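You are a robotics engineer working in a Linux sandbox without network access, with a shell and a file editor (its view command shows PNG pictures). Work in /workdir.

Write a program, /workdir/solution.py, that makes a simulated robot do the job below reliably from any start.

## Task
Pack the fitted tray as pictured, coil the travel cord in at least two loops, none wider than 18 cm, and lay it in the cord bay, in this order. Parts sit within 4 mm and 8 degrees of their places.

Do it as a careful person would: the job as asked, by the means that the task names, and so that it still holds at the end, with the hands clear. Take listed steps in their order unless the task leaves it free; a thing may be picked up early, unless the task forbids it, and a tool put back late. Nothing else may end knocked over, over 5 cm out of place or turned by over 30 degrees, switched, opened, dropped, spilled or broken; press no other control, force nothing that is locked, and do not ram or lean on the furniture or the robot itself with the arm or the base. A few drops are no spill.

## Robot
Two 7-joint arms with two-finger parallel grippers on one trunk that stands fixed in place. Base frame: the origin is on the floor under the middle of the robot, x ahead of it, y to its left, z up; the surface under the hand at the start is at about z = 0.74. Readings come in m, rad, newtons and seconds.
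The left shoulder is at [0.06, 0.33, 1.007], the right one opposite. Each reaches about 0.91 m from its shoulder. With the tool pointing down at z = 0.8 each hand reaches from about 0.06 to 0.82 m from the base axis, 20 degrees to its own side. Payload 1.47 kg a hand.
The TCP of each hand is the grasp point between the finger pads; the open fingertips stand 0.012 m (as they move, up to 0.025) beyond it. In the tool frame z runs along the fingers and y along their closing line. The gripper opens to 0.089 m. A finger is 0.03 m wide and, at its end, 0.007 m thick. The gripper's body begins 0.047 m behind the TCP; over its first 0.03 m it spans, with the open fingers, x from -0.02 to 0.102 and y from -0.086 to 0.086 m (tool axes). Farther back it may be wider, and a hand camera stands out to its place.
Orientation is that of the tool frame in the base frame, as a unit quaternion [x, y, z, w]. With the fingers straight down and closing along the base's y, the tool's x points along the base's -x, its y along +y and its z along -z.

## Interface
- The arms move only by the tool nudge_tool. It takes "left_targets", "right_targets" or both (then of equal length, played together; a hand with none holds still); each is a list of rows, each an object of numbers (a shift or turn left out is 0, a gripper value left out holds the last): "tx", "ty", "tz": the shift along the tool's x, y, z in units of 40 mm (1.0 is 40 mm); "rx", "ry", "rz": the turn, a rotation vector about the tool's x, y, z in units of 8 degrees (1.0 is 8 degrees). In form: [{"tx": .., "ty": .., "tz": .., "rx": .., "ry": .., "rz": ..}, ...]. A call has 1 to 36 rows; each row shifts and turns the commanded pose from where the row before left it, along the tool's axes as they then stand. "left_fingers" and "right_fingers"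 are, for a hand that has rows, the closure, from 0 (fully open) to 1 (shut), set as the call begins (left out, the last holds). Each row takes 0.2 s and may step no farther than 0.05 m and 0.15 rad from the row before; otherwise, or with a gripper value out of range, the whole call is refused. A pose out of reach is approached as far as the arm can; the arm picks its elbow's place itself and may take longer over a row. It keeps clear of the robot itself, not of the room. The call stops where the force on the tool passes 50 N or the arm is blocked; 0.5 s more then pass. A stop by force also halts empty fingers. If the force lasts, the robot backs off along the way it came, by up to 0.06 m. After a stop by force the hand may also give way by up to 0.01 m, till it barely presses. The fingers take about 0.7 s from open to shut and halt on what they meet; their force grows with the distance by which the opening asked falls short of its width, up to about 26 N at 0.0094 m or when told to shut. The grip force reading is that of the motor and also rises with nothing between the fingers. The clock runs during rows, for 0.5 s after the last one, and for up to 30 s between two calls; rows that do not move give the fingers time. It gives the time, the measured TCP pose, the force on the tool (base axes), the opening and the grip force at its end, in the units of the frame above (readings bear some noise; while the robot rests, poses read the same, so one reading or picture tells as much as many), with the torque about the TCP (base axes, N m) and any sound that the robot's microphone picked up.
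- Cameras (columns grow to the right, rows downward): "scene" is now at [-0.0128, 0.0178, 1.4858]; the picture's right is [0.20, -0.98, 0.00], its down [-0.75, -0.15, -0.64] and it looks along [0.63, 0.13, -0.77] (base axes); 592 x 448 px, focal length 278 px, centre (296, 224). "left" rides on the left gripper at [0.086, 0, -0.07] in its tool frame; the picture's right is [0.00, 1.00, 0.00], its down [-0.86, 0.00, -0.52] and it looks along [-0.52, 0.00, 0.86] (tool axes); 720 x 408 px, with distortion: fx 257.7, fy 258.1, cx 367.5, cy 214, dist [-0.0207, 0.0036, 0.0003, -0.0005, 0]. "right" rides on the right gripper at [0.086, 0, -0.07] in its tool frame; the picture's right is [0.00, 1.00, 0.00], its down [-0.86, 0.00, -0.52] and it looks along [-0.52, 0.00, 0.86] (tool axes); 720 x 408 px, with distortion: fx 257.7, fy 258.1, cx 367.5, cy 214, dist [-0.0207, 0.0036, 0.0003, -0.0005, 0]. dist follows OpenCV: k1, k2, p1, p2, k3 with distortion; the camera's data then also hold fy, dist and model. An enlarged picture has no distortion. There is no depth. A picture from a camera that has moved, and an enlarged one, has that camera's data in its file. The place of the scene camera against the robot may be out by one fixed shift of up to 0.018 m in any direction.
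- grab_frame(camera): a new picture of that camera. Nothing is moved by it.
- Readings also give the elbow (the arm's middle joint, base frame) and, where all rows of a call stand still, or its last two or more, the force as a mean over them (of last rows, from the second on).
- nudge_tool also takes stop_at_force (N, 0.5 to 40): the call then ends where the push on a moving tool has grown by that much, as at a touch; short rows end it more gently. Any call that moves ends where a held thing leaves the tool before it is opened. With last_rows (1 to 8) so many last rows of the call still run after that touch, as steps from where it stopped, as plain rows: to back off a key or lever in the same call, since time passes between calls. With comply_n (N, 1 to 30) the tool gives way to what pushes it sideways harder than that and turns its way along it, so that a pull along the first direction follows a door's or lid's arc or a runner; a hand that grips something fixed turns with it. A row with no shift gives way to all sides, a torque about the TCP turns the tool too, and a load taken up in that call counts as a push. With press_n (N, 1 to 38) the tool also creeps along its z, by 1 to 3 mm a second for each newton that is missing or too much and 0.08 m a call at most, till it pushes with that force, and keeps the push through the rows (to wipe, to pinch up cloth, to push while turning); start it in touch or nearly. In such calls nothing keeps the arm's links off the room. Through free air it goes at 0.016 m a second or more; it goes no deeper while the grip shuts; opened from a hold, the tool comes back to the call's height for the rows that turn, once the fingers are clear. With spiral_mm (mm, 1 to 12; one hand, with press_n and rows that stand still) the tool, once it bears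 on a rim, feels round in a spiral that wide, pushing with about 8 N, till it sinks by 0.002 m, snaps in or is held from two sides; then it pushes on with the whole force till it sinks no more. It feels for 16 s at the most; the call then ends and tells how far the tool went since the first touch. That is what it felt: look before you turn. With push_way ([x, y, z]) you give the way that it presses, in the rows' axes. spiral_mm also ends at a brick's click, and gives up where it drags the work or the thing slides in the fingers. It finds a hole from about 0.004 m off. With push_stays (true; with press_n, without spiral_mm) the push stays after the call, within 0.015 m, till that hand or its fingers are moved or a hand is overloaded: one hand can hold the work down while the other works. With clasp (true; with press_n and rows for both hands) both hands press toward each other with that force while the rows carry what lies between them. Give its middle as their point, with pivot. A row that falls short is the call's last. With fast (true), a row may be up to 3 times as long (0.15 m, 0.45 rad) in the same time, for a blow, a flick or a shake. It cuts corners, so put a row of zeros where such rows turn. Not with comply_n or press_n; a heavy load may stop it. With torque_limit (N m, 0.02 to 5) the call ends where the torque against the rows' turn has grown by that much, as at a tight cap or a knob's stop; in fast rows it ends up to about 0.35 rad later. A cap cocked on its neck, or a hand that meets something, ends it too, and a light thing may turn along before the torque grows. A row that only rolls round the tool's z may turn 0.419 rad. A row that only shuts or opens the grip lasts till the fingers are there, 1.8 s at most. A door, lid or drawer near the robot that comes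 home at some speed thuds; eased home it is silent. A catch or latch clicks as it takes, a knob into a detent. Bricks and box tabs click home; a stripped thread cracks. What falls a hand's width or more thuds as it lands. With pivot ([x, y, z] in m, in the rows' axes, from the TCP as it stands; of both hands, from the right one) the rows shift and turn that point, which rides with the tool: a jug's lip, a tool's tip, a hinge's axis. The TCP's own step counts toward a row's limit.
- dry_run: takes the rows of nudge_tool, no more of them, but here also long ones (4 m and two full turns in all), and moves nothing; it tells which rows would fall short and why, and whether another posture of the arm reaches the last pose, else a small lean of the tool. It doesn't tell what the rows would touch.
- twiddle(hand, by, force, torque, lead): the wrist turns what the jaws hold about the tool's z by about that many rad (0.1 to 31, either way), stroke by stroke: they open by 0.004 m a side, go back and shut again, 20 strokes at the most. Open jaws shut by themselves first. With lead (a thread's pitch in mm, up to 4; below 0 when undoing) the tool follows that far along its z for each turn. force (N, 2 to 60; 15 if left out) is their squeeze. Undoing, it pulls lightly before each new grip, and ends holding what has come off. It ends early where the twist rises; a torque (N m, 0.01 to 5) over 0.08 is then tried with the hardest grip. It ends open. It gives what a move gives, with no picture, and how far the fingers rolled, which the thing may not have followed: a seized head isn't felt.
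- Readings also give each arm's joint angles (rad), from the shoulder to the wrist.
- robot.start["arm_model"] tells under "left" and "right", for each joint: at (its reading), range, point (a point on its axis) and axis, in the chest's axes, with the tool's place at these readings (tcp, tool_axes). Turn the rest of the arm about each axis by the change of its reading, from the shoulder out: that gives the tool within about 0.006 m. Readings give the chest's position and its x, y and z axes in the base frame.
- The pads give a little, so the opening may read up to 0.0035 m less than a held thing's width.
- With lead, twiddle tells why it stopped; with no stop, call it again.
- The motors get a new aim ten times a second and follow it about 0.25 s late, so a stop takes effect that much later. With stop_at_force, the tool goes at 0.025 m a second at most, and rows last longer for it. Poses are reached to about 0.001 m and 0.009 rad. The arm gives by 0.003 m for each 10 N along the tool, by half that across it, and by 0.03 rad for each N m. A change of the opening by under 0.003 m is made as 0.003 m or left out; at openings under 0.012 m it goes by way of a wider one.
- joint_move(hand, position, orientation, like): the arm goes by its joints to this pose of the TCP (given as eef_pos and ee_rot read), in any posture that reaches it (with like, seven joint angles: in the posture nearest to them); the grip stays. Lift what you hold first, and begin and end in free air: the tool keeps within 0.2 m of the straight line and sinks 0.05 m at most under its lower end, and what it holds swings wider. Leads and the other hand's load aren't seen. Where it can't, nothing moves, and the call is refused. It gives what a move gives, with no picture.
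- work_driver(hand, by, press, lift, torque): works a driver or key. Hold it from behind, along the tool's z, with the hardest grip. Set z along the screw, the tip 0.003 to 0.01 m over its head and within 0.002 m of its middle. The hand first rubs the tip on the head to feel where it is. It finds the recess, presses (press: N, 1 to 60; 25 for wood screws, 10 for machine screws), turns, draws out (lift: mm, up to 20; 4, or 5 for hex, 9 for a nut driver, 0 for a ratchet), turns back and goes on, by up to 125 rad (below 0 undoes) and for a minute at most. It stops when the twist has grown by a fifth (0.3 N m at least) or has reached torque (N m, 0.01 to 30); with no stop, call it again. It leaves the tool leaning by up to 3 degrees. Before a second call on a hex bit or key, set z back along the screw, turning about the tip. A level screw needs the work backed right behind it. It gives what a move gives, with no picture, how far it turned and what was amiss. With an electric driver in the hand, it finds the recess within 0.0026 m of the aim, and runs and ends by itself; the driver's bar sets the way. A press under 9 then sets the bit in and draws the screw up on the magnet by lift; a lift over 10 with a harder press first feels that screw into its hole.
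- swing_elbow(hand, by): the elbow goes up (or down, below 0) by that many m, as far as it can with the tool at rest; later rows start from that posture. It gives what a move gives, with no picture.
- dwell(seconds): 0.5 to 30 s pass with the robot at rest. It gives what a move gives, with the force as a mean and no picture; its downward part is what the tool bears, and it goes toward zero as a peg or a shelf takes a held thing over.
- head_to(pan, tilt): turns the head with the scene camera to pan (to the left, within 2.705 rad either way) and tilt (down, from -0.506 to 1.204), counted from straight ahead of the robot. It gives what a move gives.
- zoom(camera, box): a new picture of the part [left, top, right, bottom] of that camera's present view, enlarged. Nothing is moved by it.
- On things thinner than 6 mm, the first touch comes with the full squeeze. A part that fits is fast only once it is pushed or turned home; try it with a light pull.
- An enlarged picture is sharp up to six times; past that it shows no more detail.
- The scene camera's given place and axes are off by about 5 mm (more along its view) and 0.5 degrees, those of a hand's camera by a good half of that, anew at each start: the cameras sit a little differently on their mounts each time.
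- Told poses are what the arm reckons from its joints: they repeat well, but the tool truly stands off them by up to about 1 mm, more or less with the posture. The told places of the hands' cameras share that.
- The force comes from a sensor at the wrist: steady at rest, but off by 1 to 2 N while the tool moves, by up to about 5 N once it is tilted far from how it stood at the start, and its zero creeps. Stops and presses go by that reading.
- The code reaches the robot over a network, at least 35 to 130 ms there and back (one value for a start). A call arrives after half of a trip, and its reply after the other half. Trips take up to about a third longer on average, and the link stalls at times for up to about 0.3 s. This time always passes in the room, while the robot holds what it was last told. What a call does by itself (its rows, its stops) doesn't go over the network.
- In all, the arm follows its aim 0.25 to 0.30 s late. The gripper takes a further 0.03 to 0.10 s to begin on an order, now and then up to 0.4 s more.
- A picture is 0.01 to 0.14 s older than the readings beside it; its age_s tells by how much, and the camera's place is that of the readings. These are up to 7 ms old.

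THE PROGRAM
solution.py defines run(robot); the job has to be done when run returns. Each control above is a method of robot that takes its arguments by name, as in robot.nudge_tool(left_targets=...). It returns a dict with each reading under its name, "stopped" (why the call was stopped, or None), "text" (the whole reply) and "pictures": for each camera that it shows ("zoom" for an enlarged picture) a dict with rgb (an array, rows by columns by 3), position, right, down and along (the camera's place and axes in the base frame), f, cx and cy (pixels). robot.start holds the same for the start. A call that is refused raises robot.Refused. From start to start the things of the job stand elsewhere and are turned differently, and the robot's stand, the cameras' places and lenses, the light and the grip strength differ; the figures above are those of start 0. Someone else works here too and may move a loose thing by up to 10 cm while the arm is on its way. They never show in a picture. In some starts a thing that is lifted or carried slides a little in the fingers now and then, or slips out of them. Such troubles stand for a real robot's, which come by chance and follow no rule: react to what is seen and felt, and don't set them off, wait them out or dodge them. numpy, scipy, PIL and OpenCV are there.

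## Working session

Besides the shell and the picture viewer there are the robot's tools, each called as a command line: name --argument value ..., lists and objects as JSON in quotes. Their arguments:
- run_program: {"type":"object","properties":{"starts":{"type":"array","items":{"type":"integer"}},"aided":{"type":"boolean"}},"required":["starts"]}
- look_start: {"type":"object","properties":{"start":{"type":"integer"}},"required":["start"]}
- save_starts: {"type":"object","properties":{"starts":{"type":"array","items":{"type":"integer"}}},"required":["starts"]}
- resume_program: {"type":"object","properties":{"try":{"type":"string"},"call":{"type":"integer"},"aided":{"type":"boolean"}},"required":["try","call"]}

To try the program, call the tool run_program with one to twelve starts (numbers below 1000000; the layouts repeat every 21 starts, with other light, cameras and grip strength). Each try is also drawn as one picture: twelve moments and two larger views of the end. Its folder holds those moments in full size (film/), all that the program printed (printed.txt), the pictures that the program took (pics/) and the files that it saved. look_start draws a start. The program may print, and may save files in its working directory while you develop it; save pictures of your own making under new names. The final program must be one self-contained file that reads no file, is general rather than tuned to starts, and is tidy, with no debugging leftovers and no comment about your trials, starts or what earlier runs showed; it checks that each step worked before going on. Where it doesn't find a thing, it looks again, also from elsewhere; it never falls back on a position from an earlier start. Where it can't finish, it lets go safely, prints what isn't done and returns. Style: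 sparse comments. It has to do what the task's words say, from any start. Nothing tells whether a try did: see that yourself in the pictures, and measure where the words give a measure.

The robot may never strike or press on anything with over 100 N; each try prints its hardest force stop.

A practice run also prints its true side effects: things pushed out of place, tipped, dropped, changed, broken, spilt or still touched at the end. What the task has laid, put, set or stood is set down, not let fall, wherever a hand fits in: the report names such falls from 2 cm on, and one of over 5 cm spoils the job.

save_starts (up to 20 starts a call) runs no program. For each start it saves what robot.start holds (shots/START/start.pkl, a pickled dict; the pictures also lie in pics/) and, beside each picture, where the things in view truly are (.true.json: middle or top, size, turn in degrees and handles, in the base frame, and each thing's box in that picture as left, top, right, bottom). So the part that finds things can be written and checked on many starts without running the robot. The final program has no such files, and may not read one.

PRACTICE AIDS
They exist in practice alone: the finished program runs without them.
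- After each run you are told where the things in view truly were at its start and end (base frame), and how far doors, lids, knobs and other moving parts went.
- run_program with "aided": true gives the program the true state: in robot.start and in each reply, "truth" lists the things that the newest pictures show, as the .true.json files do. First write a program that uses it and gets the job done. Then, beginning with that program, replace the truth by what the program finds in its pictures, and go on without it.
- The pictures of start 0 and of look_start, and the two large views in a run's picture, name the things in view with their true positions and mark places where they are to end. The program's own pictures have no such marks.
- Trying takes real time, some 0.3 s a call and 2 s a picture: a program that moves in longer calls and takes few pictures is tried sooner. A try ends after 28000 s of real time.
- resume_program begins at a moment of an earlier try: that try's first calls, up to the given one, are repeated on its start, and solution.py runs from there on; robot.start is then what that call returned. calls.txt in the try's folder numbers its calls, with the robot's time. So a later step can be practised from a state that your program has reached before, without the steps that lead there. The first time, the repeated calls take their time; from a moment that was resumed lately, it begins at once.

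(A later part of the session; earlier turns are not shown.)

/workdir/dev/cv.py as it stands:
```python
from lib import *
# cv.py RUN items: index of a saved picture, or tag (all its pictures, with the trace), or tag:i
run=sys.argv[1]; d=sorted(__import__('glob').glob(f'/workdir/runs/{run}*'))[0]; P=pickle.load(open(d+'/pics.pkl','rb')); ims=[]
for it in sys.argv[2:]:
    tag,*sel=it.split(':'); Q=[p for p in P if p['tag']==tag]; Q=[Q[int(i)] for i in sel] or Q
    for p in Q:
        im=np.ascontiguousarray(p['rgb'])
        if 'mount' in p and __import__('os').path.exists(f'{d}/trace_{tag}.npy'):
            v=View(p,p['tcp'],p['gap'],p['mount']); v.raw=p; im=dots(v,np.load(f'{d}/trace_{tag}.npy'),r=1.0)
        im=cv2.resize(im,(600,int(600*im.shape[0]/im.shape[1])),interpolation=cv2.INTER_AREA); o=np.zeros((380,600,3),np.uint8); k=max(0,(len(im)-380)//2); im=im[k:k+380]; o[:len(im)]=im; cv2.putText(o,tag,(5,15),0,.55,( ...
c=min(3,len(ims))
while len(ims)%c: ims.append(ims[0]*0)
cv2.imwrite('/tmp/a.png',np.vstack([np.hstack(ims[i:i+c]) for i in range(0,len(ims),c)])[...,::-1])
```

View /workdir/start0/pics/000_scene.png

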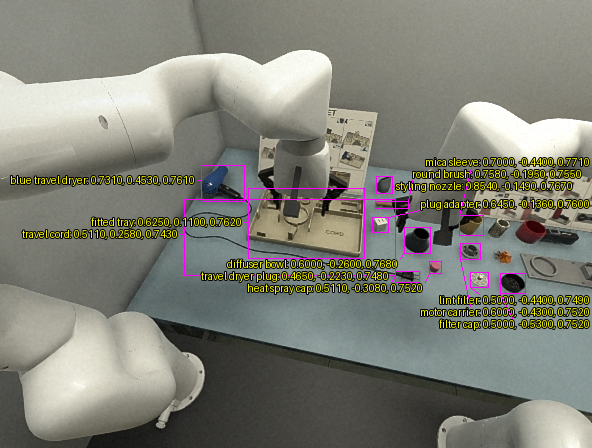

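```bash
cd /workdir && cat dev/rod2.py dev/pq.py dev/h1.py dev/h3.py dev/l1.py; cat dev/h3_best.txt
```

```text
import os; os.environ['OMP_NUM_THREADS']='1'; os.environ['OPENBLAS_NUM_THREADS']='1'
from rod import *
import rod
mujoco.set_mju_user_warning(lambda m:None)
C=TRAY+[-.039,-.098,0]
def tool(h,lx=0,ly=0): return Rot.from_rotvec(np.radians([ly,-lx,0])).as_matrix()@aim(np.radians(h))
class Sim(Rod):
    def __init__(s,Lg=0.155,gj=1.0,mu=0.45,mplug=0.025,N=40,rho=0.03,dt=0.007,tau=0.03,mutray=None,muf=0.8,muc=None,tilt=1.0,drop=.012,lscale=1.015,mend=1.0,it=40,packed=True,dr=(0,0,0),dz=0,mroot=2,muplug=None,cx=0.037):
        s.N=N; s.dt=dt; Dr=(D0[0]+[0,0,-.0055*(1-tilt)],Rot.from_rotvec(np.array([.24*tilt,.14*tilt,-.022])).as_matrix()); Q=Dr[1]@Rot.from_rotvec(dr).as_matrix(); Dr=(Dr[0]+Dr[1]@ROOT-Q@ROOT+[0,0,dz],Q); P=rest(N,Dr,drop); P=P[0]+(P-P[0])*lscale
        l=np.linalg.norm(np.diff(P,axis=0),axis=1).mean(); s.l=l; k=rho*9.81*Lg**3/l; mutray=mutray or mu; muc=muc or mu; Fs=[]
        for i in range(N+1):
            t=(P[i+1]-P[i]) if i<N else np.array([0,-1,0.055]); t=t/np.linalg.norm(t); y=np.cross([0,0,1],t); y/=np.linalg.norm(y); Fs.append(np.array([t,y,np.cross(t,y)]).T)
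        body=''; pp,pR=Dr
        for i in range(N+1):
            body+=f'<body name="c{i}" pos="{f(pR.T@(P[i]-pp))}" quat="{f(wxyz(pR.T@Fs[i]))}">'; pp,pR=P[i],Fs[i]; m=mroot if i==0 else mend if i==N else 1
            for ax,kk in (('0 1 0',k*m),('0 0 1',k*m),('1 0 0',k*gj*m)): body+=f'<joint type="hinge" axis="{ax}" stiffness="{kk}" damping="{kk*tau}" armature="{k*dt*dt}"/>'
            if i<N: body+=f'<geom type="capsule" fromto="0 0 0 {np.linalg.norm(P[i+1]-P[i])} 0 0" size="0.0025" mass="{rho*l}" friction="{muc}" contype="{int(i>0)}" conaffinity="{int(i>0)}"/>'
            else: body+=f'<geom type="capsule" fromto="0.005 0 0 0.02 0 0" size="0.006" mass="{mplug*.2}" friction="{muc}"/><geom type="box" pos="0.037 0 0" size="0.015 0.0135 0.0085" mass="{mplug*.75}" friction="{muplug or muc}" priority="{2 if muplug else 0}"/><geom type="box" pos="0.06 0 0" size="0.008 0.007 0.003" mass="{mplug*.05}" friction="{muc}"/>'
        body+='</body>'*(N+1)
        def box(x0,x1,y0,y1,z1): return f'<geom type="box" pos="{f(TRAY+[(x0+x1)/2,(y0+y1)/2,.72+(z1+.02)/2])}" size="{f([(x1-x0)/2,(y1-y0)/2,(z1+.02)/2])}" friction="{mutray}" priority="1" contype="0"/>'
        tray=box(-.125,.125,-.188,.188,.005)+box(-.125,-.121,-.188,.188,.029)+box(.121,.125,-.188,.188,.029)+box(-.125,.125,-.188,-.184,.029)+box(.043,.047,-.188,-.008,.029)+box(-.055,.047,-.012,-.008,.029)+box(-.098,-.052,.034,.05,.043)
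        for c,r,h in (((.01,.048),.04,.03),((.01,.048),.025,.061),((.09,.028),.014,.079)) if packed else (): tray+=f'<geom type="cylinder" pos="{f(TRAY+[*c,.74+h/2])}" size="{r} {h/2}" friction="{mu}" contype="0"/>'
        tray+=f'<geom type="capsule" fromto="{f(TRAY+[.086,-.11,.761])} {f(TRAY+[.086,-.16,.761])}" size="0.016" friction="{mu}" contype="0"/><geom type="box" pos="0.888 0.14 0.873" euler="0 40 0" size="0.003 0.19 0.172" friction="{mu}" contype="0"/>'
        h0=np.array([.054,0,0]); g=f'contype="0" friction="{muf}" priority="1"'
        hand=f'''<body name="hand" pos="0 0 2" gravcomp="1"><freejoint/><inertial pos="0 0 0" mass="1000" diaginertia="100 100 100"/>
<geom name="f0" type="box" size="0.013 0.0035 0.036" {g}/><geom name="f1" type="box" size="0.013 0.0035 0.036" {g}/><geom name="f2" type="box" size="0.012 0.006 0.024" {g}/><geom name="f3" type="box" size="0.012 0.006 0.024" {g}/>
<geom type="box" pos="0 0 -0.085" size="0.025 0.05 0.04" {g}/><geom type="box" pos="0.086 0 -0.08" size="0.015 0.02 0.015" {g}/></body>'''
        welds=''.join(f'<weld body1="hand" body2="c{N}" active="false" solref="{2*dt} 1" solimp="0.999 0.9999 0.001" torquescale="0.3"/>' for i in range(4))
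        xml=f'''<mujoco><option timestep="{dt}" integrator="implicitfast" cone="elliptic" impratio="3" iterations="{it}" jacobian="dense" solver="PGS" tolerance="1e-9"><flag midphase="disable"/></option>
<default><geom solref="{2*dt} 1" solimp="0.99 0.999 0.001"/></default><worldbody><geom type="plane" pos="0 0 0.74" size="2 2 1" friction="{mu}" priority="1" contype="0"/>{tray}
<body name="dryer" mocap="true" pos="{f(Dr[0])}" quat="{f(wxyz(Dr[1]))}"><geom type="capsule" fromto="{f(h0)} {f(h0+.105*HD)}" size="0.015" contype="0" friction="{mu}"/><geom type="capsule" fromto="0.036 0 0 0.1 0 0" size="0.035" contype="0" friction="{mu}"/>{body}</body>{hand}</worldbody><equality>{welds}</equality></mujoco>'''
        s.m=mujoco.MjModel.from_xml_string(xml); s.d=mujoco.MjData(s.m); s.ids=[s.m.body(f'c{i}').id for i in range(N+1)]; s.mid={'dryer':0}; s.fg=[s.m.geom(f'f{i}').id for i in range(4)]
        s.m.geom_sameframe[s.fg]=0; s.setgap(.03); mujoco.mj_forward(s.m,s.d); s.bad=0
    def setgap(s,g):
        s.g=g; s.m.geom_pos[s.fg]=[[0,g/2+.0035,-.0115],[0,-g/2-.0035,-.0115],[0,g/2+.0105,-.024],[0,-g/2-.0105,-.024]]
    def pose(s,n='hand'):
        if n=='dryer': return Rod.pose(s,n)
        if n=='left': return np.array([0,0,2.]),np.eye(3)
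        return s.d.qpos[-7:-4].copy(),Rot.from_quat(np.roll(s.d.qpos[-4:],-1)).as_matrix()
    def set(s,p,R): s.d.qpos[-7:-4]=p; s.d.qpos[-4:]=wxyz(R); s.d.qvel[-6:]=0
    def go(s,a,b,speed=.2,rest=.1):
        """a, b: x,y,z,heading,lean x,lean y"""
        a=np.r_[a,np.zeros(6-len(a))]; b=np.r_[b,np.zeros(6-len(b))]; T=max(np.linalg.norm(b[:3]-a[:3])/speed,abs(b[3]-a[3])/(speed*450),.2); K=max(2,int(T/s.dt/8))
        P=a+(b-a)*(np.arange(K+1)/K)[:,None]; Q=Rot.from_rotvec(np.radians(np.c_[P[:,5],-P[:,4],0*P[:,0]]))*Rot.from_euler('Z',np.radians(P[:,3])[:,None])*Rot.from_rotvec([np.pi,0,0])
        W=(Q[:-1].inv()*Q[1:]).as_rotvec()/(8*s.dt); q=np.roll(Q.as_quat(),1,1); v=(b-a)[:3]/(K*8*s.dt)
        for i in range(K):
            s.d.qpos[-7:-4]=P[i,:3]; s.d.qpos[-4:]=q[i]; s.d.qvel[-6:-3]=v; s.d.qvel[-3:]=W[i]; mujoco.mj_step(s.m,s.d,8)
        s.d.qpos[-7:-4]=P[-1,:3]; s.d.qpos[-4:]=q[-1]; s.d.qvel[-6:]=0; s.wait(rest); s.at=b
    def to(s,b,**k): s.go(s.at,b,**k)
    def jaws(s,g,T=.25):
        mu=s.m.geom_friction[s.fg,0].copy()
        if g<s.g: s.m.geom_friction[s.fg,0]=.05
        for x in np.linspace(s.g,g,16): s.setgap(x); s.wait(T/16)
        s.m.geom_friction[s.fg,0]=mu
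    def between(s):
        p,R=s.pose(); X=(s.nodes()-p)@R; out=[]
        for i in range(1,s.N):
            if X[i,0]*X[i+1,0]<=0:
                c=X[i]+(X[i+1]-X[i])*X[i,0]/(X[i,0]-X[i+1,0])
                if abs(c[1])<s.g/2+.002 and -.02<c[2]<.026: out.append(i)
        return out
    def weld(s,idx):
        p,R=s.pose()
        for e,i in enumerate(idx[:4]):
            q,Q=s.frame(i); s.m.eq_obj2id[e]=s.ids[i]; s.m.eq_data[e,:3]=0; s.m.eq_data[e,3:6]=R.T@(q-p); s.m.eq_data[e,6:10]=wxyz(R.T@Q); s.d.eq_active[e]=1
    def point(s,sv):
        X=s.nodes(); u=np.arange(len(X))*s.l; g=lambda v:np.array([np.interp(v,u,X[:,k]) for k in range(3)]); t=g(sv+.02)-g(sv-.02)
        return g(sv),np.degrees(np.arctan2(t[1],t[0]))
    def floor(s,p): return .7455 if abs(p[0]-TRAY[0])<.13 and abs(p[1]-TRAY[1])<.193 else .7403
    def cord(s,sv,ref,dh=0,gap=.022):
        p,a=s.point(sv); a=dedup(a,ref)+dh; k=np.array([p[0],p[1],max(s.floor(p),p[2]-.006)+.0243,a,0,0]); s.setgap(gap); s.go(k+[0,0,.05,0,0,0],k,rest=0)
        n=max(1,len(s.between())); s.jaws(.0053*n); idx=s.between(); s.weld(idx); return idx
    def plug(s,ref):
        q,Q=s.frame(); a=dedup(np.degrees(np.arctan2(Q[1,0],Q[0,0])),ref); p=q+.03*Q[:,0]; k=np.array([p[0],p[1],max(s.floor(p),p[2]-.008)+.0245,a,0,0]); s.setgap(.045); s.go(k+[0,0,.05,0,0,0],k,rest=0)
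        y=Q.T@tool(a)[:,1]; s.jaws(2*(abs(y[1])*.0135+abs(y[2])*.0085)+.0005); idx=[s.N]+[i for i in s.between() if i<s.N-2]; s.weld(idx); return idx
    def drop(s,gap,wait=.8):
        s.d.eq_active[:]=0; s.jaws(gap); p,R=s.pose(); b=s.at.copy(); b[:3]-=.09*R[:,2]; s.to(b,rest=0); s.set([0,0,2.],R); s.wait(wait)
    def score(s):
        X=s.nodes(); q,Q=s.frame(); X=np.r_[X,[q+.03*Q[:,0],q+.065*Q[:,0]]]
        if s.d.warning.number.any() or not np.isfinite(X).all(): return 300.
        c=X-C; st=stats(s); out=np.linalg.norm(np.maximum(np.abs(c[3:,:2])-[.080,.084],0),axis=1)*1000; w=np.ones(len(out)); w[-2:]=2; w[:3]=.3
        up=np.maximum(X[6:,2]-.765,0)*1000; Y=X[4:-2,:2]; wide=np.linalg.norm(Y[:,None]-Y,axis=2).max()*1000
        return float(np.sqrt(out)@w*.5+out.max()*.3+up.mean()*1.5+up.max()*.15+min(1,max(0,2.25-st['turn']))*50+min(1,max(0,2.35-st['wind']))*30+.2*min(80,max(0,wide-172)))
def part(s,i0,i1,turn):
    X=s.nodes(); q,Q=s.frame(); X=np.r_[X,[q+.03*Q[:,0],q+.065*Q[:,0]]]; X=X[int(i0/s.l):int(i1/s.l)+1]
    if s.d.warning.number.any() or not np.isfinite(X).all(): return 300.
    T=np.diff(X,axis=0); a=np.unwrap(np.arctan2(T[:,1],T[:,0])); out=np.linalg.norm(np.maximum(np.abs((X-C)[:,:2])-[.080,.084],0),axis=1)*1000; up=np.maximum(X[:,2]-.76,0)*1000
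    return float(np.sqrt(out).sum()*.5+up.mean()*1.5+min(1,max(0,turn-(a[-1]-a[0])/6.283))*50)
def world(seed,spread=1.):
    g=np.random.default_rng(seed); e=lambda v:np.exp(g.normal()*v*spread)
    r=Sim(Lg=.155*e(.06),gj=1.0*e(.12),mu=.45*e(.12),mutray=.45*e(.2),muc=.45*e(.25),mplug=.025*e(.3),tilt=1+g.normal()*.1*spread,lscale=1.012+g.normal()*.006*spread,N=int(g.integers(38,43))); seated(r); return r
def show(r,txt=''): return draw(r,txt)
from rod2 import *; import sys,time,functools,pickle
from cma import cma
def world3(seed,spread=1.):
    g=np.random.default_rng(seed); e=lambda v:np.exp(g.normal()*v*spread); n=lambda v:g.normal()*v*spread
    r=Sim(Lg=.137*e(.07),gj=1.4*e(.2),mu=.465*e(.12),mutray=.45*e(.2),muc=.7*e(.25),mplug=.0257*e(.25),dr=(-.03+n(.1),-.24+n(.08),-.115+n(.04)),dz=-.001,drop=.029,lscale=1.013+n(.005),mroot=1.9,tau=.032,N=40 if spread==0 else int(g.integers(38,43))); seated(r); return r
def curve(r):
    X=r.nodes(); u=np.arange(len(X))*r.l; s=np.arange(0,u[-1],.005); return np.array([np.interp(s,u,c) for c in X.T]).T,s
def crossing(r):
    X,s=curve(r); D=np.linalg.norm(X[:,None,:2]-X[:,:2],axis=2); D[(s[:,None]>s-.25)|(s<.8)|(s[:,None]<.35)]=9; i,j=np.unravel_index(D.argmin(),D.shape)
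    a=np.degrees(np.unwrap(np.arctan2(*np.gradient(X,axis=0)[:,1::-1].T)))
    return dict(d=D[i,j],s0=s[i],s1=s[j],tail=s[-1]-s[j],p=(X[i]+X[j])/2,a0=a[i],a1=a[j]-360,dz=X[j,2]-X[i,2],z=X[i:j,2].max())
from cal2 import drag,A as REAL
SH={'left':np.array([[.06,.33],[.06,.38],[.01,.38]]),'right':np.array([[.06,-.33],[.06,-.28],[.01,-.28]])}
LAM=np.radians(np.arange(0,60.))
def leaned(r,k,window=False):
    """adds the outward lean that the arm needs; books what breaks its limits"""
    k=np.r_[k,np.zeros(6-len(k))]; d=k[:2]-r.sh; R=np.linalg.norm(d); u=d/R
    ok=np.hypot(R-.247*np.sin(LAM)-.076*np.cos(LAM),k[2]+.247*np.cos(LAM)-.076*np.sin(LAM)-1.007)<.638; need=(ok.argmax() if ok.any() else 60)-k[4:]@u
    if R>.62 and need>0: k[4:]+=need*u
    ah=np.degrees(np.arctan2(d[1],d[0])); r.bad+=window*(max(0,k[3]-ah-196)+max(0,ah-k[3]-185))*.5+max(0,np.hypot(*k[4:])-28)*.5+max(0,.29-k[0])*300
    return k
def path(r,keys,ims=None,d=0,window=False):
    for k in keys:
        k=leaned(r,k,window); r.to(k+d,rest=0,speed=.15)
        if ims is not None: ims.append(show(r,str(np.round(k[:4],2).tolist())))
def pinch(r,c,gap=.04,dh=0):
    a=(c['a0']+c['a1'])/2+dh; p=c['p']; k=leaned(r,np.array([p[0],p[1],r.floor(p)+.0247,a,0,0])); r.setgap(gap); r.go(k+[0,0,.05,0,0,0],k,rest=0); r.jaws(.0058,.5); idx=r.between(); r.weld(idx); return idx
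def start(seed,ims=None):
    r=world3(seed); r.sh=SH['right'][seed%3]
    if seed%2: drag(r,REAL,2.5)
    if ims is not None: ims.append(show(r))
    r.plug(-90); a=r.at.copy(); path(r,[a+[0,0,.04,0,0,0],[.40,-.55,1.0,-80]],ims); r.wait(.3); return r
def dirn(a): return np.array([np.cos(np.radians(a)),np.sin(np.radians(a)),0])
def cross_over(r,s0=.6,delta=55,tail=.025,ims=None):
    X,s=curve(r); i=int(s0/.005); t=X[i+4]-X[i-4]; a0=np.degrees(np.arctan2(t[1],t[0])); a1=a0+360-delta; p=X[i]+(tail+.03)*dirn(a1); r.plug(250); a=r.at.copy()
    k=np.array([p[0],p[1],.7655,a1,0,0]); up=np.array([0,0,.025,0,0,0]); path(r,[a+up,k+up,k]); r.drop(.04,.3)
    if ims is not None: ims.append(show(r,'crossed'))
def txt(c): return ' '.join(f'{k} {np.round(v,0 if k[0]=="a" else 3)}' for k,v in c.items())
if __name__=='__main__':
    ims=[]
    for seed in range(4):
        I=[]; r=start(seed,I); path(r,[[.62,-.36,.86,-10],[.74,-.26,.82,70],[.68,-.15,.82,150],[.56,-.15,.81,230],[.51,-.21,.767,280]],I); r.drop(.04,.3); cross_over(r,ims=I); print(txt(crossing(r))); cross_over(r,ims=I); print(txt(crossing(r))); ims+=I[2:5]+I[6:]
    sheet(ims,7); cv2.imwrite('/tmp/a.png',cv2.resize(cv2.imread('/tmp/a.png'),None,fx=.8,fy=.8,interpolation=cv2.INTER_AREA))
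from pq import *
from p3 import out
def pin(r):
    q,Q=r.frame(); r.d.eq_active[:]=0; r.m.eq_obj1id[3]=0; r.m.eq_obj2id[3]=r.ids[-1]; r.m.eq_data[3,:3]=0; r.m.eq_data[3,3:6]=q; r.m.eq_data[3,6:10]=wxyz(Q); r.d.eq_active[3]=1
def form(seed,s0=.63,tail=.04,delta=30,ims=None):
    r=start(seed); r.sh=SH['right'][seed%3]
    path(r,[[.55,-.42,.82,-20],[.70,-.31,.80,50],[.68,-.17,.81,130],[.56,-.11,.82,200],[.47,-.14,.80,260]],ims)
    for k in range(4):
        X,s=curve(r); i=int(s0/.005); t=X[i+4]-X[i-4]; a0=np.degrees(np.arctan2(t[1],t[0])); a1=a0+360-delta; p=X[i]+(tail+.03)*dirn(a1)
        path(r,[[p[0],p[1],.785 if k<3 else .7665,a1]],ims if k in(0,3) else None); r.wait(.1)
    return r
@functools.lru_cache(None)
def state(seed,s0=.63,tail=.04):
    g=np.random.default_rng(seed+99)
    for k in range(4):
        r=form(seed+1000*k,s0+g.normal()*.006,tail+g.normal()*.004); c=crossing(r); pin(r); r.sh=SH['left'][seed%3]; r.set([0,0,2.],np.eye(3)); idx=pinch(r,c,gap=.03); r.d.eq_active[3]=0
        if len(idx)==2: break
    r.bad=0; r.wait(.2); c['k']=k
    return r,[a.copy() for a in (r.d.qpos,r.d.qvel,r.d.eq_active,r.m.eq_data,r.m.eq_obj2id)],r.at.copy(),r.g,c
def restore(*key):
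    r,A,at,g,c=state(*key); r.d.warning.number[:]=0
    for a,b in zip((r.d.qpos,r.d.qvel,r.d.eq_active,r.m.eq_data,r.m.eq_obj2id),A): a[:]=b
    r.d.qacc_warmstart[:]=0; r.at=at.copy(); r.setgap(g); r.bad=0; mujoco.mj_forward(r.m,r.d); return r
if __name__=='__main__':
    ims=[]
    for seed in range(4):
        I=[]; r=form(seed,ims=I); print(txt(crossing(r))); ims+=I
    out(ims,7)
from h1 import *
import h1
@functools.lru_cache(None)
def mid(seed,s0,tail):
    r=h1.restore(seed,s0,tail); path(r,[r.at+[0,0,.04,0,0,0],[.44,-.17,.85,-50],[.58,-.14,.87,15]]); r.wait(.2)
    return r,[a.copy() for a in (r.d.qpos,r.d.qvel,r.d.eq_active,r.m.eq_data,r.m.eq_obj2id)],r.at.copy(),r.g
def restore(*key):
    r,A,at,g=mid(*key); r.d.warning.number[:]=0
    for a,b in zip((r.d.qpos,r.d.qvel,r.d.eq_active,r.m.eq_data,r.m.eq_obj2id),A): a[:]=b
    r.d.qacc_warmstart[:]=0; r.at=at.copy(); r.setgap(g); r.bad=0; mujoco.mj_forward(r.m,r.d); return r
X0=[.66,.03,.90,110, .60,.16,.90,190, .52,.12,.86,260, .53,.04,.81,305, .545,.0,.777,330, 0,0, 0,0, 0,0]
SIG=[.035,.035,.035,22]*3+[.02,.025,.015,18]+[.012,.018,.004,14]+[10]*4+[7]*2
def keys(x):
    x=np.array(x); K=np.zeros((5,6)); K[:,:4]=x[:20].reshape(5,4); K[[1,2,4],4:]=x[20:26].reshape(3,2); K[0,4:]=K[1,4:]/2; K[3,4:]=(K[2,4:]+K[4,4:])/2; return K
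def play(x,seed,ims=None,s0=.63,tail=.04,top=342):
    r=restore(seed,s0,tail); K=keys(x)
    r.bad+=500*np.maximum(0,.845-K[:2,2]).sum()+500*max(0,.83-K[2,2])+800*max(0,.80-K[3,2])+2000*max(0,.774-K[4,2])+300*max(0,K[4,2]-.783)+1000*np.maximum(0,np.abs(K[4,:2]-C[:2])-[.056,.060]).sum()+max(0,np.hypot(*K[4,4:])-14)+np.maximum(0,K[:,3]-top).sum()
    K[4,2]=max(K[4,2],.773)
    path(r,K,ims); r.held=r.score(); r.drop(.02,.6)
    if ims is not None: ims.append(show(r,'%.0f %.0f'%(r.held,r.score())))
    return r
def cost(x,gen):
    out=[]
    for k in range(2):
        r=play(x,(2*gen+k)%14); out.append(.5*min(r.held,150)+.5*min(r.score(),130)+r.bad)
    return np.mean(out)
if __name__=='__main__':
    x,b=cma(cost,X0,SIG,400,lam=24,T=float(sys.argv[1])); np.save('dev/h3.npy',x)
from h1 import *
TA=np.load('runs/019_start1/trace_a.npy')
def world4(seed,spread=1.):
    g=np.random.default_rng(seed); e=lambda v:np.exp(g.normal()*v*spread); n=lambda v:g.normal()*v*spread
    r=Sim(Lg=.142*e(.06),gj=1.4*e(.2),mu=.44*e(.12),mutray=.45*e(.2),muc=.7*e(.25),mplug=.024*e(.25),dr=(-.03+n(.1),-.24+n(.08),-.115+n(.04)),dz=-.001,drop=.029,lscale=1.013+n(.005),mroot=1.9,tau=.032,N=40 if spread==0 else int(g.integers(38,43))); seated(r); r.sh=SH['right'][seed%3]
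    if seed%2==0: drag(r,TA,2.5)
    return r
def slow(r,gap=.07): r.d.eq_active[:]=0; r.jaws(gap,.6); r.drop(gap,.5)
def lay(r,A,ims=None):
    r.plug(-60); path(r,[r.at+[0,0,.04,0,0,0]]); path(r,A,ims); slow(r)
if __name__=='__main__':
    ims=[]
    for seed,A in enumerate(([[.30,-.78,1.12,-90],[.24,-.50,1.0,-70],[.36,-.38,.88,-30],[.60,-.30,.80,10],[.72,-.22,.7665,40]],
        [[.30,-.80,1.15,-90],[.15,-.45,1.2,-70],[.25,-.30,1.0,-10],[.50,-.28,.88,10],[.72,-.22,.7665,40]],
        [[.30,-.82,1.05,-90],[.25,-.6,.9,-60],[.40,-.45,.86,-10],[.60,-.33,.82,30],[.72,-.2,.7665,60]],
        [[.40,-.60,1.45,-90],[.25,-.3,1.35,-40],[.30,-.25,1.1,0],[.55,-.25,.9,20],[.72,-.2,.7665,50]])):
        r=world4(seed); I=[]; lay(r,A,I); r.plug(40); path(r,[r.at+[0,0,.03,0,0,0],[.70,-.12,.82,130],[.58,-.07,.83,200],[.48,-.11,.81,250]]); I.append(show(r))
        for k in range(3):
            X,s=curve(r); i=int(.61/.005); t=X[i+4]-X[i-4]; a0=np.degrees(np.arctan2(t[1],t[0])); a1=a0+360-55; p=X[i]+(.07+.03)*dirn(a1); path(r,[[p[0],p[1],.785 if k<2 else .7665,a1]]); r.wait(.1)
        I.append(show(r,str(r.at[:4].round(2)))); slow(r); I.append(show(r)); print(txt(crossing(r))); ims+=I
    out(ims,8)
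77 7.92 27.08 s 0.39 [0.604, 0.034, 0.951, 153.624, 0.474, -0.015, 0.916, 139.31, 0.558, 0.047, 0.926, 275.33, 0.482, 0.057, 0.825, 331.192, 0.555, -0.047, 0.776, 335.365, -13.125, -1.191, -0.043, 1.085, -4.592, -2.262]
```

```bash
cd /workdir && cat dev/rod.py dev/h3v.py dev/cma.py dev/lib.py; cat dev/h4.py; python3 dev/cv.py 021 c:0:1 pinch w:0; ls runs
```

```text
import numpy as np, mujoco
from scipy.spatial.transform import Rotation as Rot
from scipy.ndimage import gaussian_filter1d
TRAY=np.array([0.625,0.11,0.])
HD=np.array([-np.sin(0.197),-np.cos(0.197),0]); ROOT=np.array([0.054,0,0])+0.136*HD
D0=(np.array([.653,.503,.782]),Rot.from_rotvec([.24,.14,-.022]).as_matrix())
D1=(np.array([.514,.25,.781]),np.eye(3))
def wxyz(R): return np.roll(Rot.from_matrix(R).as_quat(),1)
def rest(N,D0,drop):
    W=np.load('/workdir/dev/cord0.npy'); r=D0[0]+D0[1]@ROOT
    P=np.c_[W,np.full(len(W),0.7425)]; s=np.arange(len(P))*.01
    P[:,:2]+=(r[:2]-P[0,:2])*np.exp(-s/.03)[:,None]; P[:,2]+=(r[2]-.7425)*np.exp(-(s/drop)**2)+.0035*np.exp(-(1.1-s)/.03)
    Q=np.r_[2*P[0]-P[8:0:-1],P,2*P[-1]-P[-2:-10:-1]]; P=gaussian_filter1d(Q,0.8,axis=0)[8:-8]
    c=np.r_[0,np.cumsum(np.linalg.norm(np.diff(P,axis=0),axis=1))]; u=np.linspace(0,c[-1],N+1)
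    return np.c_[[np.interp(u,c,P[:,k]) for k in range(3)]].T
def f(v): return ' '.join(f'{x:.6g}' for x in np.ravel(v))
class Rod:
    def __init__(s,Lg=0.155,gj=1.0,mu=0.45,mplug=0.025,N=40,rho=0.03,dt=0.006,tau=0.03,mutray=None,tilt=1.0,drop=.012,lscale=1.015,mend=1.0,hand=True,muf=1.0,cone='elliptic',it=40,solver='PGS'):
        s.N=N; s.dt=dt; Dr=(D0[0]+[0,0,-.0055*(1-tilt)],Rot.from_rotvec(np.array([.24*tilt,.14*tilt,-.022])).as_matrix()); P=rest(N,Dr,drop); P=P[0]+(P-P[0])*lscale; l=np.linalg.norm(P[1]-P[0]); s.l=l; EI=rho*9.81*Lg**3; k=EI/l; mutray=mutray or mu
        Fs=[]
        for i in range(N+1):
            t=(P[i+1]-P[i]) if i<N else np.array([0,-1,0.055]); t=t/np.linalg.norm(t); y=np.cross([0,0,1],t); y/=np.linalg.norm(y); Fs.append(np.array([t,y,np.cross(t,y)]).T)
        body=''; pp,pR=Dr
        arm=k*dt*dt*1.0
        for i in range(N+1):
            body+=f'<body name="c{i}" pos="{f(pR.T@(P[i]-pp))}" quat="{f(wxyz(pR.T@Fs[i]))}">'; pp,pR=P[i],Fs[i]
            m=2 if i==0 else mend if i==N else 1
            for ax,kk in (('0 1 0',k*m),('0 0 1',k*m),('1 0 0',k*gj*m)):
                body+=f'<joint type="hinge" axis="{ax}" stiffness="{kk}" damping="{kk*tau}" armature="{arm}"/>'
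            if i<N: body+=f'<geom type="capsule" fromto="0 0 0 {np.linalg.norm(P[i+1]-P[i])} 0 0" size="0.0025" mass="{rho*l}" friction="{mu}" {"contype=\'0\' conaffinity=\'0\'" if i==0 else "contype='3'"}/>'
            else: body+=f'<geom type="capsule" fromto="0.005 0 0 0.02 0 0" size="0.006" mass="{mplug*.2}" friction="{mu}"/><geom type="box" pos="0.037 0 0" size="0.015 0.015 0.0085" mass="{mplug*.75}" friction="{mu}"/><geom type="box" pos="0.06 0 0" size="0.008 0.007 0.003" mass="{mplug*.05}" friction="{mu}"/>'
        body+='</body>'*(N+1)
        def box(x0,x1,y0,y1,z1): return f'<geom type="box" pos="{f(TRAY+[(x0+x1)/2,(y0+y1)/2,.72+(z1+.02)/2])}" size="{f([(x1-x0)/2,(y1-y0)/2,(z1+.02)/2])}" friction="{mutray}" contype="0"/>'
        tray=box(-.125,.125,-.188,.188,.005)+box(-.125,-.121,-.188,.188,.029)+box(.121,.125,-.188,.188,.029)+box(-.125,.125,-.188,-.184,.029)+box(.043,.047,-.188,-.008,.029)+box(-.055,.047,-.012,-.008,.029)+box(-.098,-.052,.034,.05,.043)
        for c,r,h in (((.01,.048),.04,.03),((.01,.048),.025,.061),((.09,.028),.014,.079)):
            tray+=f'<geom type="cylinder" pos="{f(TRAY+[*c,.74+h/2])}" size="{r} {h/2}" friction="{mu}" contype="0"/>'
        tray+=f'<geom type="capsule" fromto="{f(TRAY+[.086,-.11,.761])} {f(TRAY+[.086,-.16,.761])}" size="0.016" friction="{mu}" contype="0"/>'
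        tray+=f'<geom type="box" pos="0.888 0.14 0.873" euler="0 40 0" size="0.003 0.19 0.172" friction="{mu}" contype="0"/>'
        h0=np.array([.054,0,0])
        hands=''.join(f'''<body name="{h}" mocap="true" pos="0 {y} 2">
<geom type="box" pos="0 0 -0.085" size="0.025 0.05 0.04" contype="0" conaffinity="{int(hand)}" friction="{mu}"/><geom type="box" pos="0.086 0 -0.08" size="0.015 0.02 0.015" contype="0" conaffinity="{int(hand)}" friction="{mu}"/></body>
<body name="{h}a" mocap="true" pos="0 {y} 2.5"><geom type="box" pos="0 0 -0.0115" size="0.014 0.0035 0.036" contype="0" conaffinity="2" friction="{muf}"/><geom type="box" pos="0 0.007 -0.024" size="0.012 0.006 0.024" contype="0" conaffinity="2" friction="{muf}"/></body>
<body name="{h}b" mocap="true" pos="0 {y} 3"><geom type="box" pos="0 0 -0.0115" size="0.014 0.0035 0.036" contype="0" conaffinity="2" friction="{muf}"/><geom type="box" pos="0 -0.007 -0.024" size="0.012 0.006 0.024" contype="0" conaffinity="2" friction="{muf}"/></body>''' for h,y in (('right',-1),('left',1)))
        xml=f'''<mujoco><option timestep="{dt}" integrator="implicitfast" cone="{cone}" impratio="3" iterations="{it}" jacobian="dense" solver="{solver}" tolerance="1e-5"/>
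<default><geom solref="{2*dt} 1" solimp="0.99 0.999 0.001"/></default><worldbody><geom type="plane" pos="0 0 0.74" size="2 2 1" friction="{mu}" contype="0"/>{tray}
<body name="dryer" mocap="true" pos="{f(Dr[0])}" quat="{f(wxyz(Dr[1]))}"><geom type="capsule" fromto="{f(h0)} {f(h0+.105*HD)}" size="0.015" contype="0" friction="{mu}"/><geom type="capsule" fromto="0.036 0 0 0.1 0 0" size="0.035" contype="0" friction="{mu}"/>{body}</body>{hands}</worldbody>
<equality><weld name="right" body1="right" body2="c{N}" active="false" solref="{2*dt} 1" solimp="0.999 0.9999 0.001" torquescale="0.3"/><weld name="left" body1="left" body2="c{N}" active="false" solref="{2*dt} 1" solimp="0.999 0.9999 0.001" torquescale="0.3"/></equality></mujoco>'''
        s.m=mujoco.MjModel.from_xml_string(xml); s.d=mujoco.MjData(s.m); s.ids=[s.m.body(f'c{i}').id for i in range(N+1)]
        s.mid={n:s.m.body(n).mocapid[0] for n in ('dryer','right','left','righta','rightb','lefta','leftb')}; s.gap={'left':0.027,'right':0.027}
        mujoco.mj_forward(s.m,s.d); s.log=[]
    def nodes(s): return s.d.xpos[s.ids].copy()
    def frame(s,i=-1): return s.d.xpos[s.ids[i]].copy(),s.d.xmat[s.ids[i]].reshape(3,3).copy()
    def pose(s,n): return s.d.mocap_pos[s.mid[n]].copy(),Rot.from_quat(np.roll(s.d.mocap_quat[s.mid[n]],-1)).as_matrix()
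    def put(s,n,p,R):
        q=wxyz(R); s.d.mocap_pos[s.mid[n]]=p; s.d.mocap_quat[s.mid[n]]=q
        if n!='dryer':
            for k,g in (('a',1),('b',-1)): s.d.mocap_pos[s.mid[n+k]]=p+R[:,1]*g*(s.gap[n]/2+.0035); s.d.mocap_quat[s.mid[n+k]]=q
    def grip(s,h,i=-1,rel=None):
        p,R=s.pose(h); q,Q=s.frame(i); e=s.m.equality(h).id; s.m.eq_obj2id[e]=s.ids[i]
        a,B=rel if rel is not None else (R.T@(q-p),R.T@Q)
        s.m.eq_data[e,:3]=0; s.m.eq_data[e,3:6]=a; s.m.eq_data[e,6:10]=wxyz(B); s.d.eq_active[e]=1
    def release(s,h): s.d.eq_active[s.m.equality(h).id]=0
    def wait(s,T): mujoco.mj_step(s.m,s.d,max(1,int(round(T/s.dt))))
    def path(s,n,ps,Rs,T,sub=1):
        """n may be a name; ps, Rs are way points, T seconds in all"""
        p0,R0=s.pose(n); ps=np.r_[[p0],ps]; qs=np.array([wxyz(R) for R in [R0,*Rs]])
        for i in range(1,len(qs)):
            if qs[i]@qs[i-1]<0: qs[i]*=-1
        K=max(1,int(T/s.dt/sub)); u=np.arange(1,K+1)/K*(len(ps)-1); g=np.arange(len(ps))
        P=np.c_[[np.interp(u,g,ps[:,k]) for k in range(3)]].T; Q=np.c_[[np.interp(u,g,qs[:,k]) for k in range(4)]].T; Q/=np.linalg.norm(Q,axis=1)[:,None]
        Y=Rot.from_quat(np.roll(Q,-1,1)).apply([0,1,0])
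        for p,q,y in zip(P,Q,Y):
            s.d.mocap_pos[s.mid[n]]=p; s.d.mocap_quat[s.mid[n]]=q
            if n!='dryer':
                for k,g in (('a',1),('b',-1)): s.d.mocap_pos[s.mid[n+k]]=p+y*g*(s.gap[n]/2+.0035); s.d.mocap_quat[s.mid[n+k]]=q
            mujoco.mj_step(s.m,s.d,sub)
    def move(s,n,p,R,speed=0.2,rest=0.4):
        p0,R0=s.pose(n); rv=Rot.from_matrix(R0.T@R).as_rotvec(); T=max(np.linalg.norm(p-p0)/speed,np.linalg.norm(rv)/(speed*3.3),0.2)
        u=np.arange(1,9)/8; s.path(n,[p0+(p-p0)*x for x in u],[R0@Rot.from_rotvec(rv*x).as_matrix() for x in u],T)
        if rest: s.wait(rest)
    def save(s): return [a.copy() for a in (s.d.qpos,s.d.qvel,s.d.mocap_pos,s.d.mocap_quat,s.d.eq_active,s.m.eq_data,s.m.eq_obj2id)]
    def restore(s,st):
        for a,b in zip((s.d.qpos,s.d.qvel,s.d.mocap_pos,s.d.mocap_quat,s.d.eq_active,s.m.eq_data,s.m.eq_obj2id),st): a[:]=b
        mujoco.mj_forward(s.m,s.d)
def aim(yaw=0.0,pitch=0.0,roll=0.0): return Rot.from_euler('ZYZ',[yaw,-pitch,roll]).as_matrix()@np.diag([1.,-1.,-1.])
GD=np.array([HD,np.cross([0,0,-1],HD),[0,0,-1]]).T; gD=np.array([0.054,0,0.008])+0.058*HD
def carry(r,p,R,speed=.15): Rd=R@GD.T; r.move('dryer',np.array(p)-Rd@gD,Rd,speed)
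def replay(r):
    out={}; r.wait(.3); p=D0[0]+D0[1]@gD; place=D1[0]+gD
    carry(r,p+[0,-.01,.1],D0[1]@GD,.1); carry(r,[.5,.38,.88],GD); out['a']=r.nodes()
    carry(r,[.38,.3,.86],GD); carry(r,[.38,.05,.86],GD); out['b']=r.nodes()
    carry(r,place+[0,-.03,.07],GD); carry(r,place+[0,0,.05],GD); out['c']=r.nodes(); carry(r,place,GD,.05); r.wait(.5); out['0']=r.nodes()
    a=np.radians(-26); R=aim(a); c=np.array([.527,-.256,.748]); d=np.array([np.cos(a),np.sin(a),0]); p=c-.006*d+[0,0,.018]
    F=Rot.from_euler('ZY',[a,-.09]).as_matrix(); rel=(R.T@(c-.0345*F[:,0]-p),R.T@F)
    q,Q=r.frame(); R1=Q@rel[1].T; r.put('right',q-R1@rel[0],R1); r.grip('right',rel=rel); r.move('right',p,R)
    for k,(q,Q) in enumerate(((p+[0,0,.1],R),([.45,-.3,1.1],aim(-.8)),([.45,-.65,1.1],aim(-1.4)),([.4,-.85,1.],aim(-1.4)),([.4,-.65,.9],aim(-1.4)),([.4,-.3,.85],aim(-1.4)),([.4,-.3,.768],aim(-1.4)))):
        r.move('right',np.array(q),Q,rest=.8); out[str(k+1)]=r.nodes()
    return out
import cv2
SIDE=0
def draw(r,txt='',S=380):
    """top view (x up, y left) above a side view"""
    X=r.nodes(); q,Q=r.frame(); im=np.full((int(.54*S)+SIDE*int(.22*S),int(.76*S),3),255,np.uint8)
    top=lambda p:(int((.32-p[1])*S),int((.76-p[0])*S)); side=lambda p:(int((.38-p[1])*S),int((.61+.14-(p[2]-.74))*S))
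    for a,b in (((-.123,-.186),(.123,.186)),((-.123,-.186),(.045,-.01))): cv2.rectangle(im,top(TRAY+[*a,0]),top(TRAY+[*b,0]),(200,170,120),1)
    for c,rr in (((.01,.048),.04),((.09,.028),.014)): cv2.circle(im,top(TRAY+[*c,0]),int(rr*S),(150,150,150),1)
    cv2.line(im,top(D1[0]+[.054,0,0]),top(D1[0]+ROOT),(170,170,170),8)
    cv2.rectangle(im,side([0,.298,.74]),side([0,-.078,.769]),(200,170,120),1); cv2.line(im,side([0,.4,.74]),side([0,-.6,.74]),(180,180,180),1)
    X=np.r_[X,[q+.068*Q[:,0]]]
    for f in (top,side)[:1+SIDE]:
        for i in np.argsort(X[1:,2]+X[:-1,2]):
            z=(X[i,2]+X[i+1,2])/2; c=(0,0,0) if z<.758 else (0,150,0) if z<.769 else (255,140,0) if z<.79 else (255,0,0) if z<.85 else (0,0,255)
            cv2.line(im,f(X[i]),f(X[i+1]),c,5 if i==len(X)-2 else 2,cv2.LINE_AA)
        for h,c in (('right',(200,0,200)),('left',(0,170,200))):
            p,R=r.pose(h)
            if p[2]<1.9: cv2.circle(im,f(p),4,c,1); cv2.line(im,f(p),f(p-.06*R[:,2]),c,1)
    cv2.putText(im,txt,(3,12),0,.42,(0,0,0),1,cv2.LINE_AA); cv2.rectangle(im,(0,0),im.shape[1::-1],(0,0,0),1); return im
def sheet(ims,cols=6,out='/tmp/a.png'):
    ims=list(ims)
    while len(ims)%cols: ims.append(ims[0]*0+255)
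    cv2.imwrite(out,np.vstack([np.hstack(ims[i:i+cols]) for i in range(0,len(ims),cols)])[...,::-1])
def stats(r):
    X=r.nodes(); q,Q=r.frame(); X=np.r_[X,[q+.06*Q[:,0]]]; T=np.diff(X,axis=0); a=np.unwrap(np.arctan2(T[:,1],T[:,0])); c=X-TRAY-[-.039,-.098,0]; w=np.unwrap(np.arctan2(c[:,1],c[:,0]))
    out=np.maximum(np.abs(c[3:,0])-.082,np.abs(c[3:,1])-.086)
    return dict(turn=round(float(a[-2]-a[0])/2/np.pi,2),wind=round(float(w[-2]-w[0])/2/np.pi,2),out=round(out.max()*1000),nout=int((out>0).sum()),zmax=round((X[5:,2].max()-.74)*1000))
def seated(r):
    r.wait(.2); carry(r,D0[0]+D0[1]@gD+[0,-.01,.1],D0[1]@GD,.15); carry(r,[.5,.38,.88],GD); carry(r,D1[0]+gD+[0,0,.07],GD); carry(r,D1[0]+gD,GD,.1); r.wait(.5)
def takeplug(r,h='right'):
    q,Q=r.frame(); a=np.arctan2(Q[1,0],Q[0,0]); R=aim(a); p=q+.0285*Q[:,0]+[0,0,.018]; r.gap[h]=.027; r.put(h,p,R); r.grip(h); return p,a
def yawpath(r,h,keys,speed=.2,ims=None):
    """keys: rows x,y,z,heading(deg)[,lean toward +x, lean toward +y]; first row is the present"""
    K=np.array([list(k)+[0]*(6-len(k)) for k in keys],float)
    for a,b in zip(K,K[1:]):
        T=max(np.linalg.norm(b[:3]-a[:3])/speed,abs(b[3]-a[3])/(speed*400),.3); u=np.arange(1,13)[:,None]/12; P=a+(b-a)*u
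        r.path(h,P[:,:3],[Rot.from_rotvec(np.radians([p[5],-p[4],0])).as_matrix()@aim(np.radians(p[3])) for p in P],T); r.wait(.15)
        if ims is not None: ims.append(draw(r,f'{h[0]} {b[0]:.2f} {b[1]:.2f} {b[2]:.3f} {b[3]:.0f}'))

def takecord(r,h,sv,head=None):
    i=int(sv/r.l); q,Q=r.frame(i); a=np.arctan2(Q[1,0],Q[0,0]); p=q+r.l/2*Q[:,0]+[0,0,.022]; r.gap[h]=.0062; r.put(h,p,aim(a)); r.grip(h,i); return p,a
def letgo(r,h,gap,T=.4):
    r.release(h); p,R=r.pose(h)
    for g in np.linspace(r.gap[h],gap,20): r.gap[h]=g; r.put(h,p,R); r.wait(T/20)
def away(r,h,d=.12):
    p,R=r.pose(h); r.move(h,p-d*R[:,2],R,rest=0); r.put(h,np.array([0,0,2.+(h=='left')]),R)
def dedup(a,ref): return a+360*round((ref-a)/360)
def setshape(r,P,twist=lambda s:0):
    """P a dense curve from the root; twist(s) extra roll of the frames"""
    c=np.r_[0,np.cumsum(np.linalg.norm(np.diff(P,axis=0),axis=1))]; u=np.arange(r.N+2)*r.l; X=np.c_[[np.interp(u,c,P[:,k]) for k in range(3)]].T
    r.put('dryer',*D1); F=D1[1]; G=None
    for i in range(r.N+1):
        B=Rot.from_quat(np.roll(r.m.body_quat[r.ids[i]],-1)).as_matrix(); t=X[i+1]-X[i]; t/=np.linalg.norm(t)
        if G is None: G=F@B
        ax=np.cross(G[:,0],t); G=Rot.from_rotvec(ax/(np.linalg.norm(ax)+1e-12)*np.arccos(np.clip(G[:,0]@t,-1,1))).as_matrix()@G
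        W=G@Rot.from_euler('X',twist(u[i])).as_matrix(); r.d.qpos[3*i:3*i+3]=Rot.from_matrix((F@B).T@W).as_euler('YZX'); F=W
    r.d.qvel[:]=0; mujoco.mj_forward(r.m,r.d)
def coil(R=.068):
    C=TRAY+[-.039,-.098,0]; root=D1[0]+ROOT; th=np.radians(180)+np.linspace(0,18,600); rr=R-np.linspace(0,.015,600)
    H=np.c_[C[0]+rr*np.cos(th),C[1]+rr*np.sin(th),.752+.01*np.exp(-(th-np.pi)*1.5)+.0*th]; H[:,2]+=np.clip((th-np.pi-4)/6.28,0,3)*.005
    u=np.linspace(0,1,30,endpoint=False)[:,None]; a,b,c,d=root,root+.03*HD,H[0]+[0,.03,.006],H[0]
    return np.r_[(1-u)**3*a+3*u*(1-u)**2*b+3*u*u*(1-u)*c+u**3*d,H]
import sys; A=sys.argv[1:]; sys.argv=sys.argv[:1]
from h3 import *
x=eval(open('/tmp/h3.log').readlines()[-1].split(' ',5)[5]); ims=[]
for seed in eval(A[0]):
    I=[show(restore(seed,.63,.04))]; r=play(x,seed,I); ims+=I; print(seed,txt(state(seed,.63,.04)[4])[:40],round(r.held),round(r.score()),round(r.bad),stats(r))
out(ims,7,.8)
import numpy as np,time
from multiprocessing import Pool
def cma(fn,x0,sig,gens,lam=16,seed=0,log=None,T=1e9):
    """plain CMA-ES in units of sig"""
    x0=np.array(x0,float); sig=np.array(sig,float); n=len(x0); rng=np.random.default_rng(seed); mu=lam//2
    w=np.log(mu+.5)-np.log(np.arange(1,mu+1)); w/=w.sum(); me=1/(w**2).sum()
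    cc=(4+me/n)/(n+4+2*me/n); cs=(me+2)/(n+me+5); c1=2/((n+1.3)**2+me); cm=min(1-c1,2*(me-2+1/me)/((n+2)**2+me)); ds=1+cs+2*max(0,np.sqrt((me-1)/(n+1))-1)
    m=np.zeros(n); C=np.eye(n); s=1.; pc=np.zeros(n); ps=np.zeros(n); chi=np.sqrt(n)*(1-1/(4*n)); best=(1e18,x0); t0=time.time()
    with Pool(2) as pool:
        for g in range(gens):
            D,B=np.linalg.eigh(C); D=np.sqrt(np.maximum(D,1e-12)); Z=rng.normal(size=(lam,n)); Y=Z*D@B.T; X=x0+(m+s*Y)*sig
            F=np.array(pool.starmap(fn,[(x,g) for x in X],1)); i=np.argsort(F)[:mu]
            if F[i[0]]<best[0]: best=(F[i[0]],X[i[0]])
            y=w@Y[i]; m=m+s*y; ps=(1-cs)*ps+np.sqrt(cs*(2-cs)*me)*(B@(w@Z[i])); pc=(1-cc)*pc+np.sqrt(cc*(2-cc)*me)*y
            C=(1-c1-cm)*C+c1*np.outer(pc,pc)+cm*(Y[i].T*w)@Y[i]; s*=np.exp(cs/ds*(np.linalg.norm(ps)/chi-1))
            print(g,round(F.min(),2),round(float(np.median(F)),2),'s',round(s,2),np.round(x0+m*sig,3).tolist(),flush=True)
            if time.time()-t0>T: break
    return x0+m*sig,best
import glob as _g, os as _o
for _f in sorted(_g.glob('/workdir/dev/src/*.py')): exec(compile(open(_f).read(), _f, 'exec'))
import pickle, time, sys
from mont import mont
np.set_printoptions(precision=4, suppress=True, linewidth=200)
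def load(run, tag=None):
    d = sorted(_g.glob(f'/workdir/runs/{run}*'))[0]; out = []
    for p in pickle.load(open(d + '/pics.pkl', 'rb')):
        if 'mount' in p and (tag is None or p['tag'] == tag):
            v = View(p, p['tcp'], p['gap'], p['mount'], p.get('tint')); v.raw = p; v.tag = p['tag']; out.append(v)
    return out
def dots(v, X, col=(255, 0, 0), im=None, r=1.2):
    im = np.ascontiguousarray(v.raw['rgb']).copy() if im is None else im
    for u in v.project(np.reshape(X, (-1, 3))):
        if np.abs(u).max() < 5e3: cv2.circle(im, tuple(np.round(u * 16).astype(int)), int(r * 16), col, -1, cv2.LINE_AA, 4)
    return im
def fakestart():
    return pickle.load(open('/workdir/shots/0/start.pkl', 'rb'))
def log(*a): pass
from h1 import *
def form(seed,s0=.63,tail=.04,delta=30,ims=None):
    r=start(seed); r.sh=SH['right'][seed%3]
    path(r,[[.45,-.50,.90,-60],[.62,-.36,.80,10],[.72,-.25,.80,60],[.68,-.12,.82,130],[.56,-.07,.83,200],[.48,-.11,.81,270]],ims)
    for k in range(4):
        X,s=curve(r); i=int(s0/.005); t=X[i+4]-X[i-4]; a0=np.degrees(np.arctan2(t[1],t[0])); a1=a0+360-delta; p=X[i]+(tail+.03)*dirn(a1)
        path(r,[[p[0],p[1],.785 if k<3 else .7665,a1]],ims if k in(3,) else None); r.wait(.1)
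    return r
ims=[]
for seed in range(6):
    I=[]; r=form(seed,ims=I,delta=[30,10][seed%2],tail=[.04,.04,.06,.06,.08,.08][seed]); print(txt(crossing(r))); r.drop(.04,1); I.append(show(r)); print('  ',txt(crossing(r))); ims+=I[1:]
out(ims,7)
002_start1
003_start0
004_start0
005_start0
006_start0
007_start0
008_start0
009_start0
010_start0
011_start0
012_start0
013_start0
014_start0
014_start1
014_start10
014_start11
014_start2
014_start3
014_start4
014_start5
014_start6
014_start7
014_start8
014_start9
015_start0
016_start0
017_start0
018_start1
019_start1
020_start1
021_start1
```

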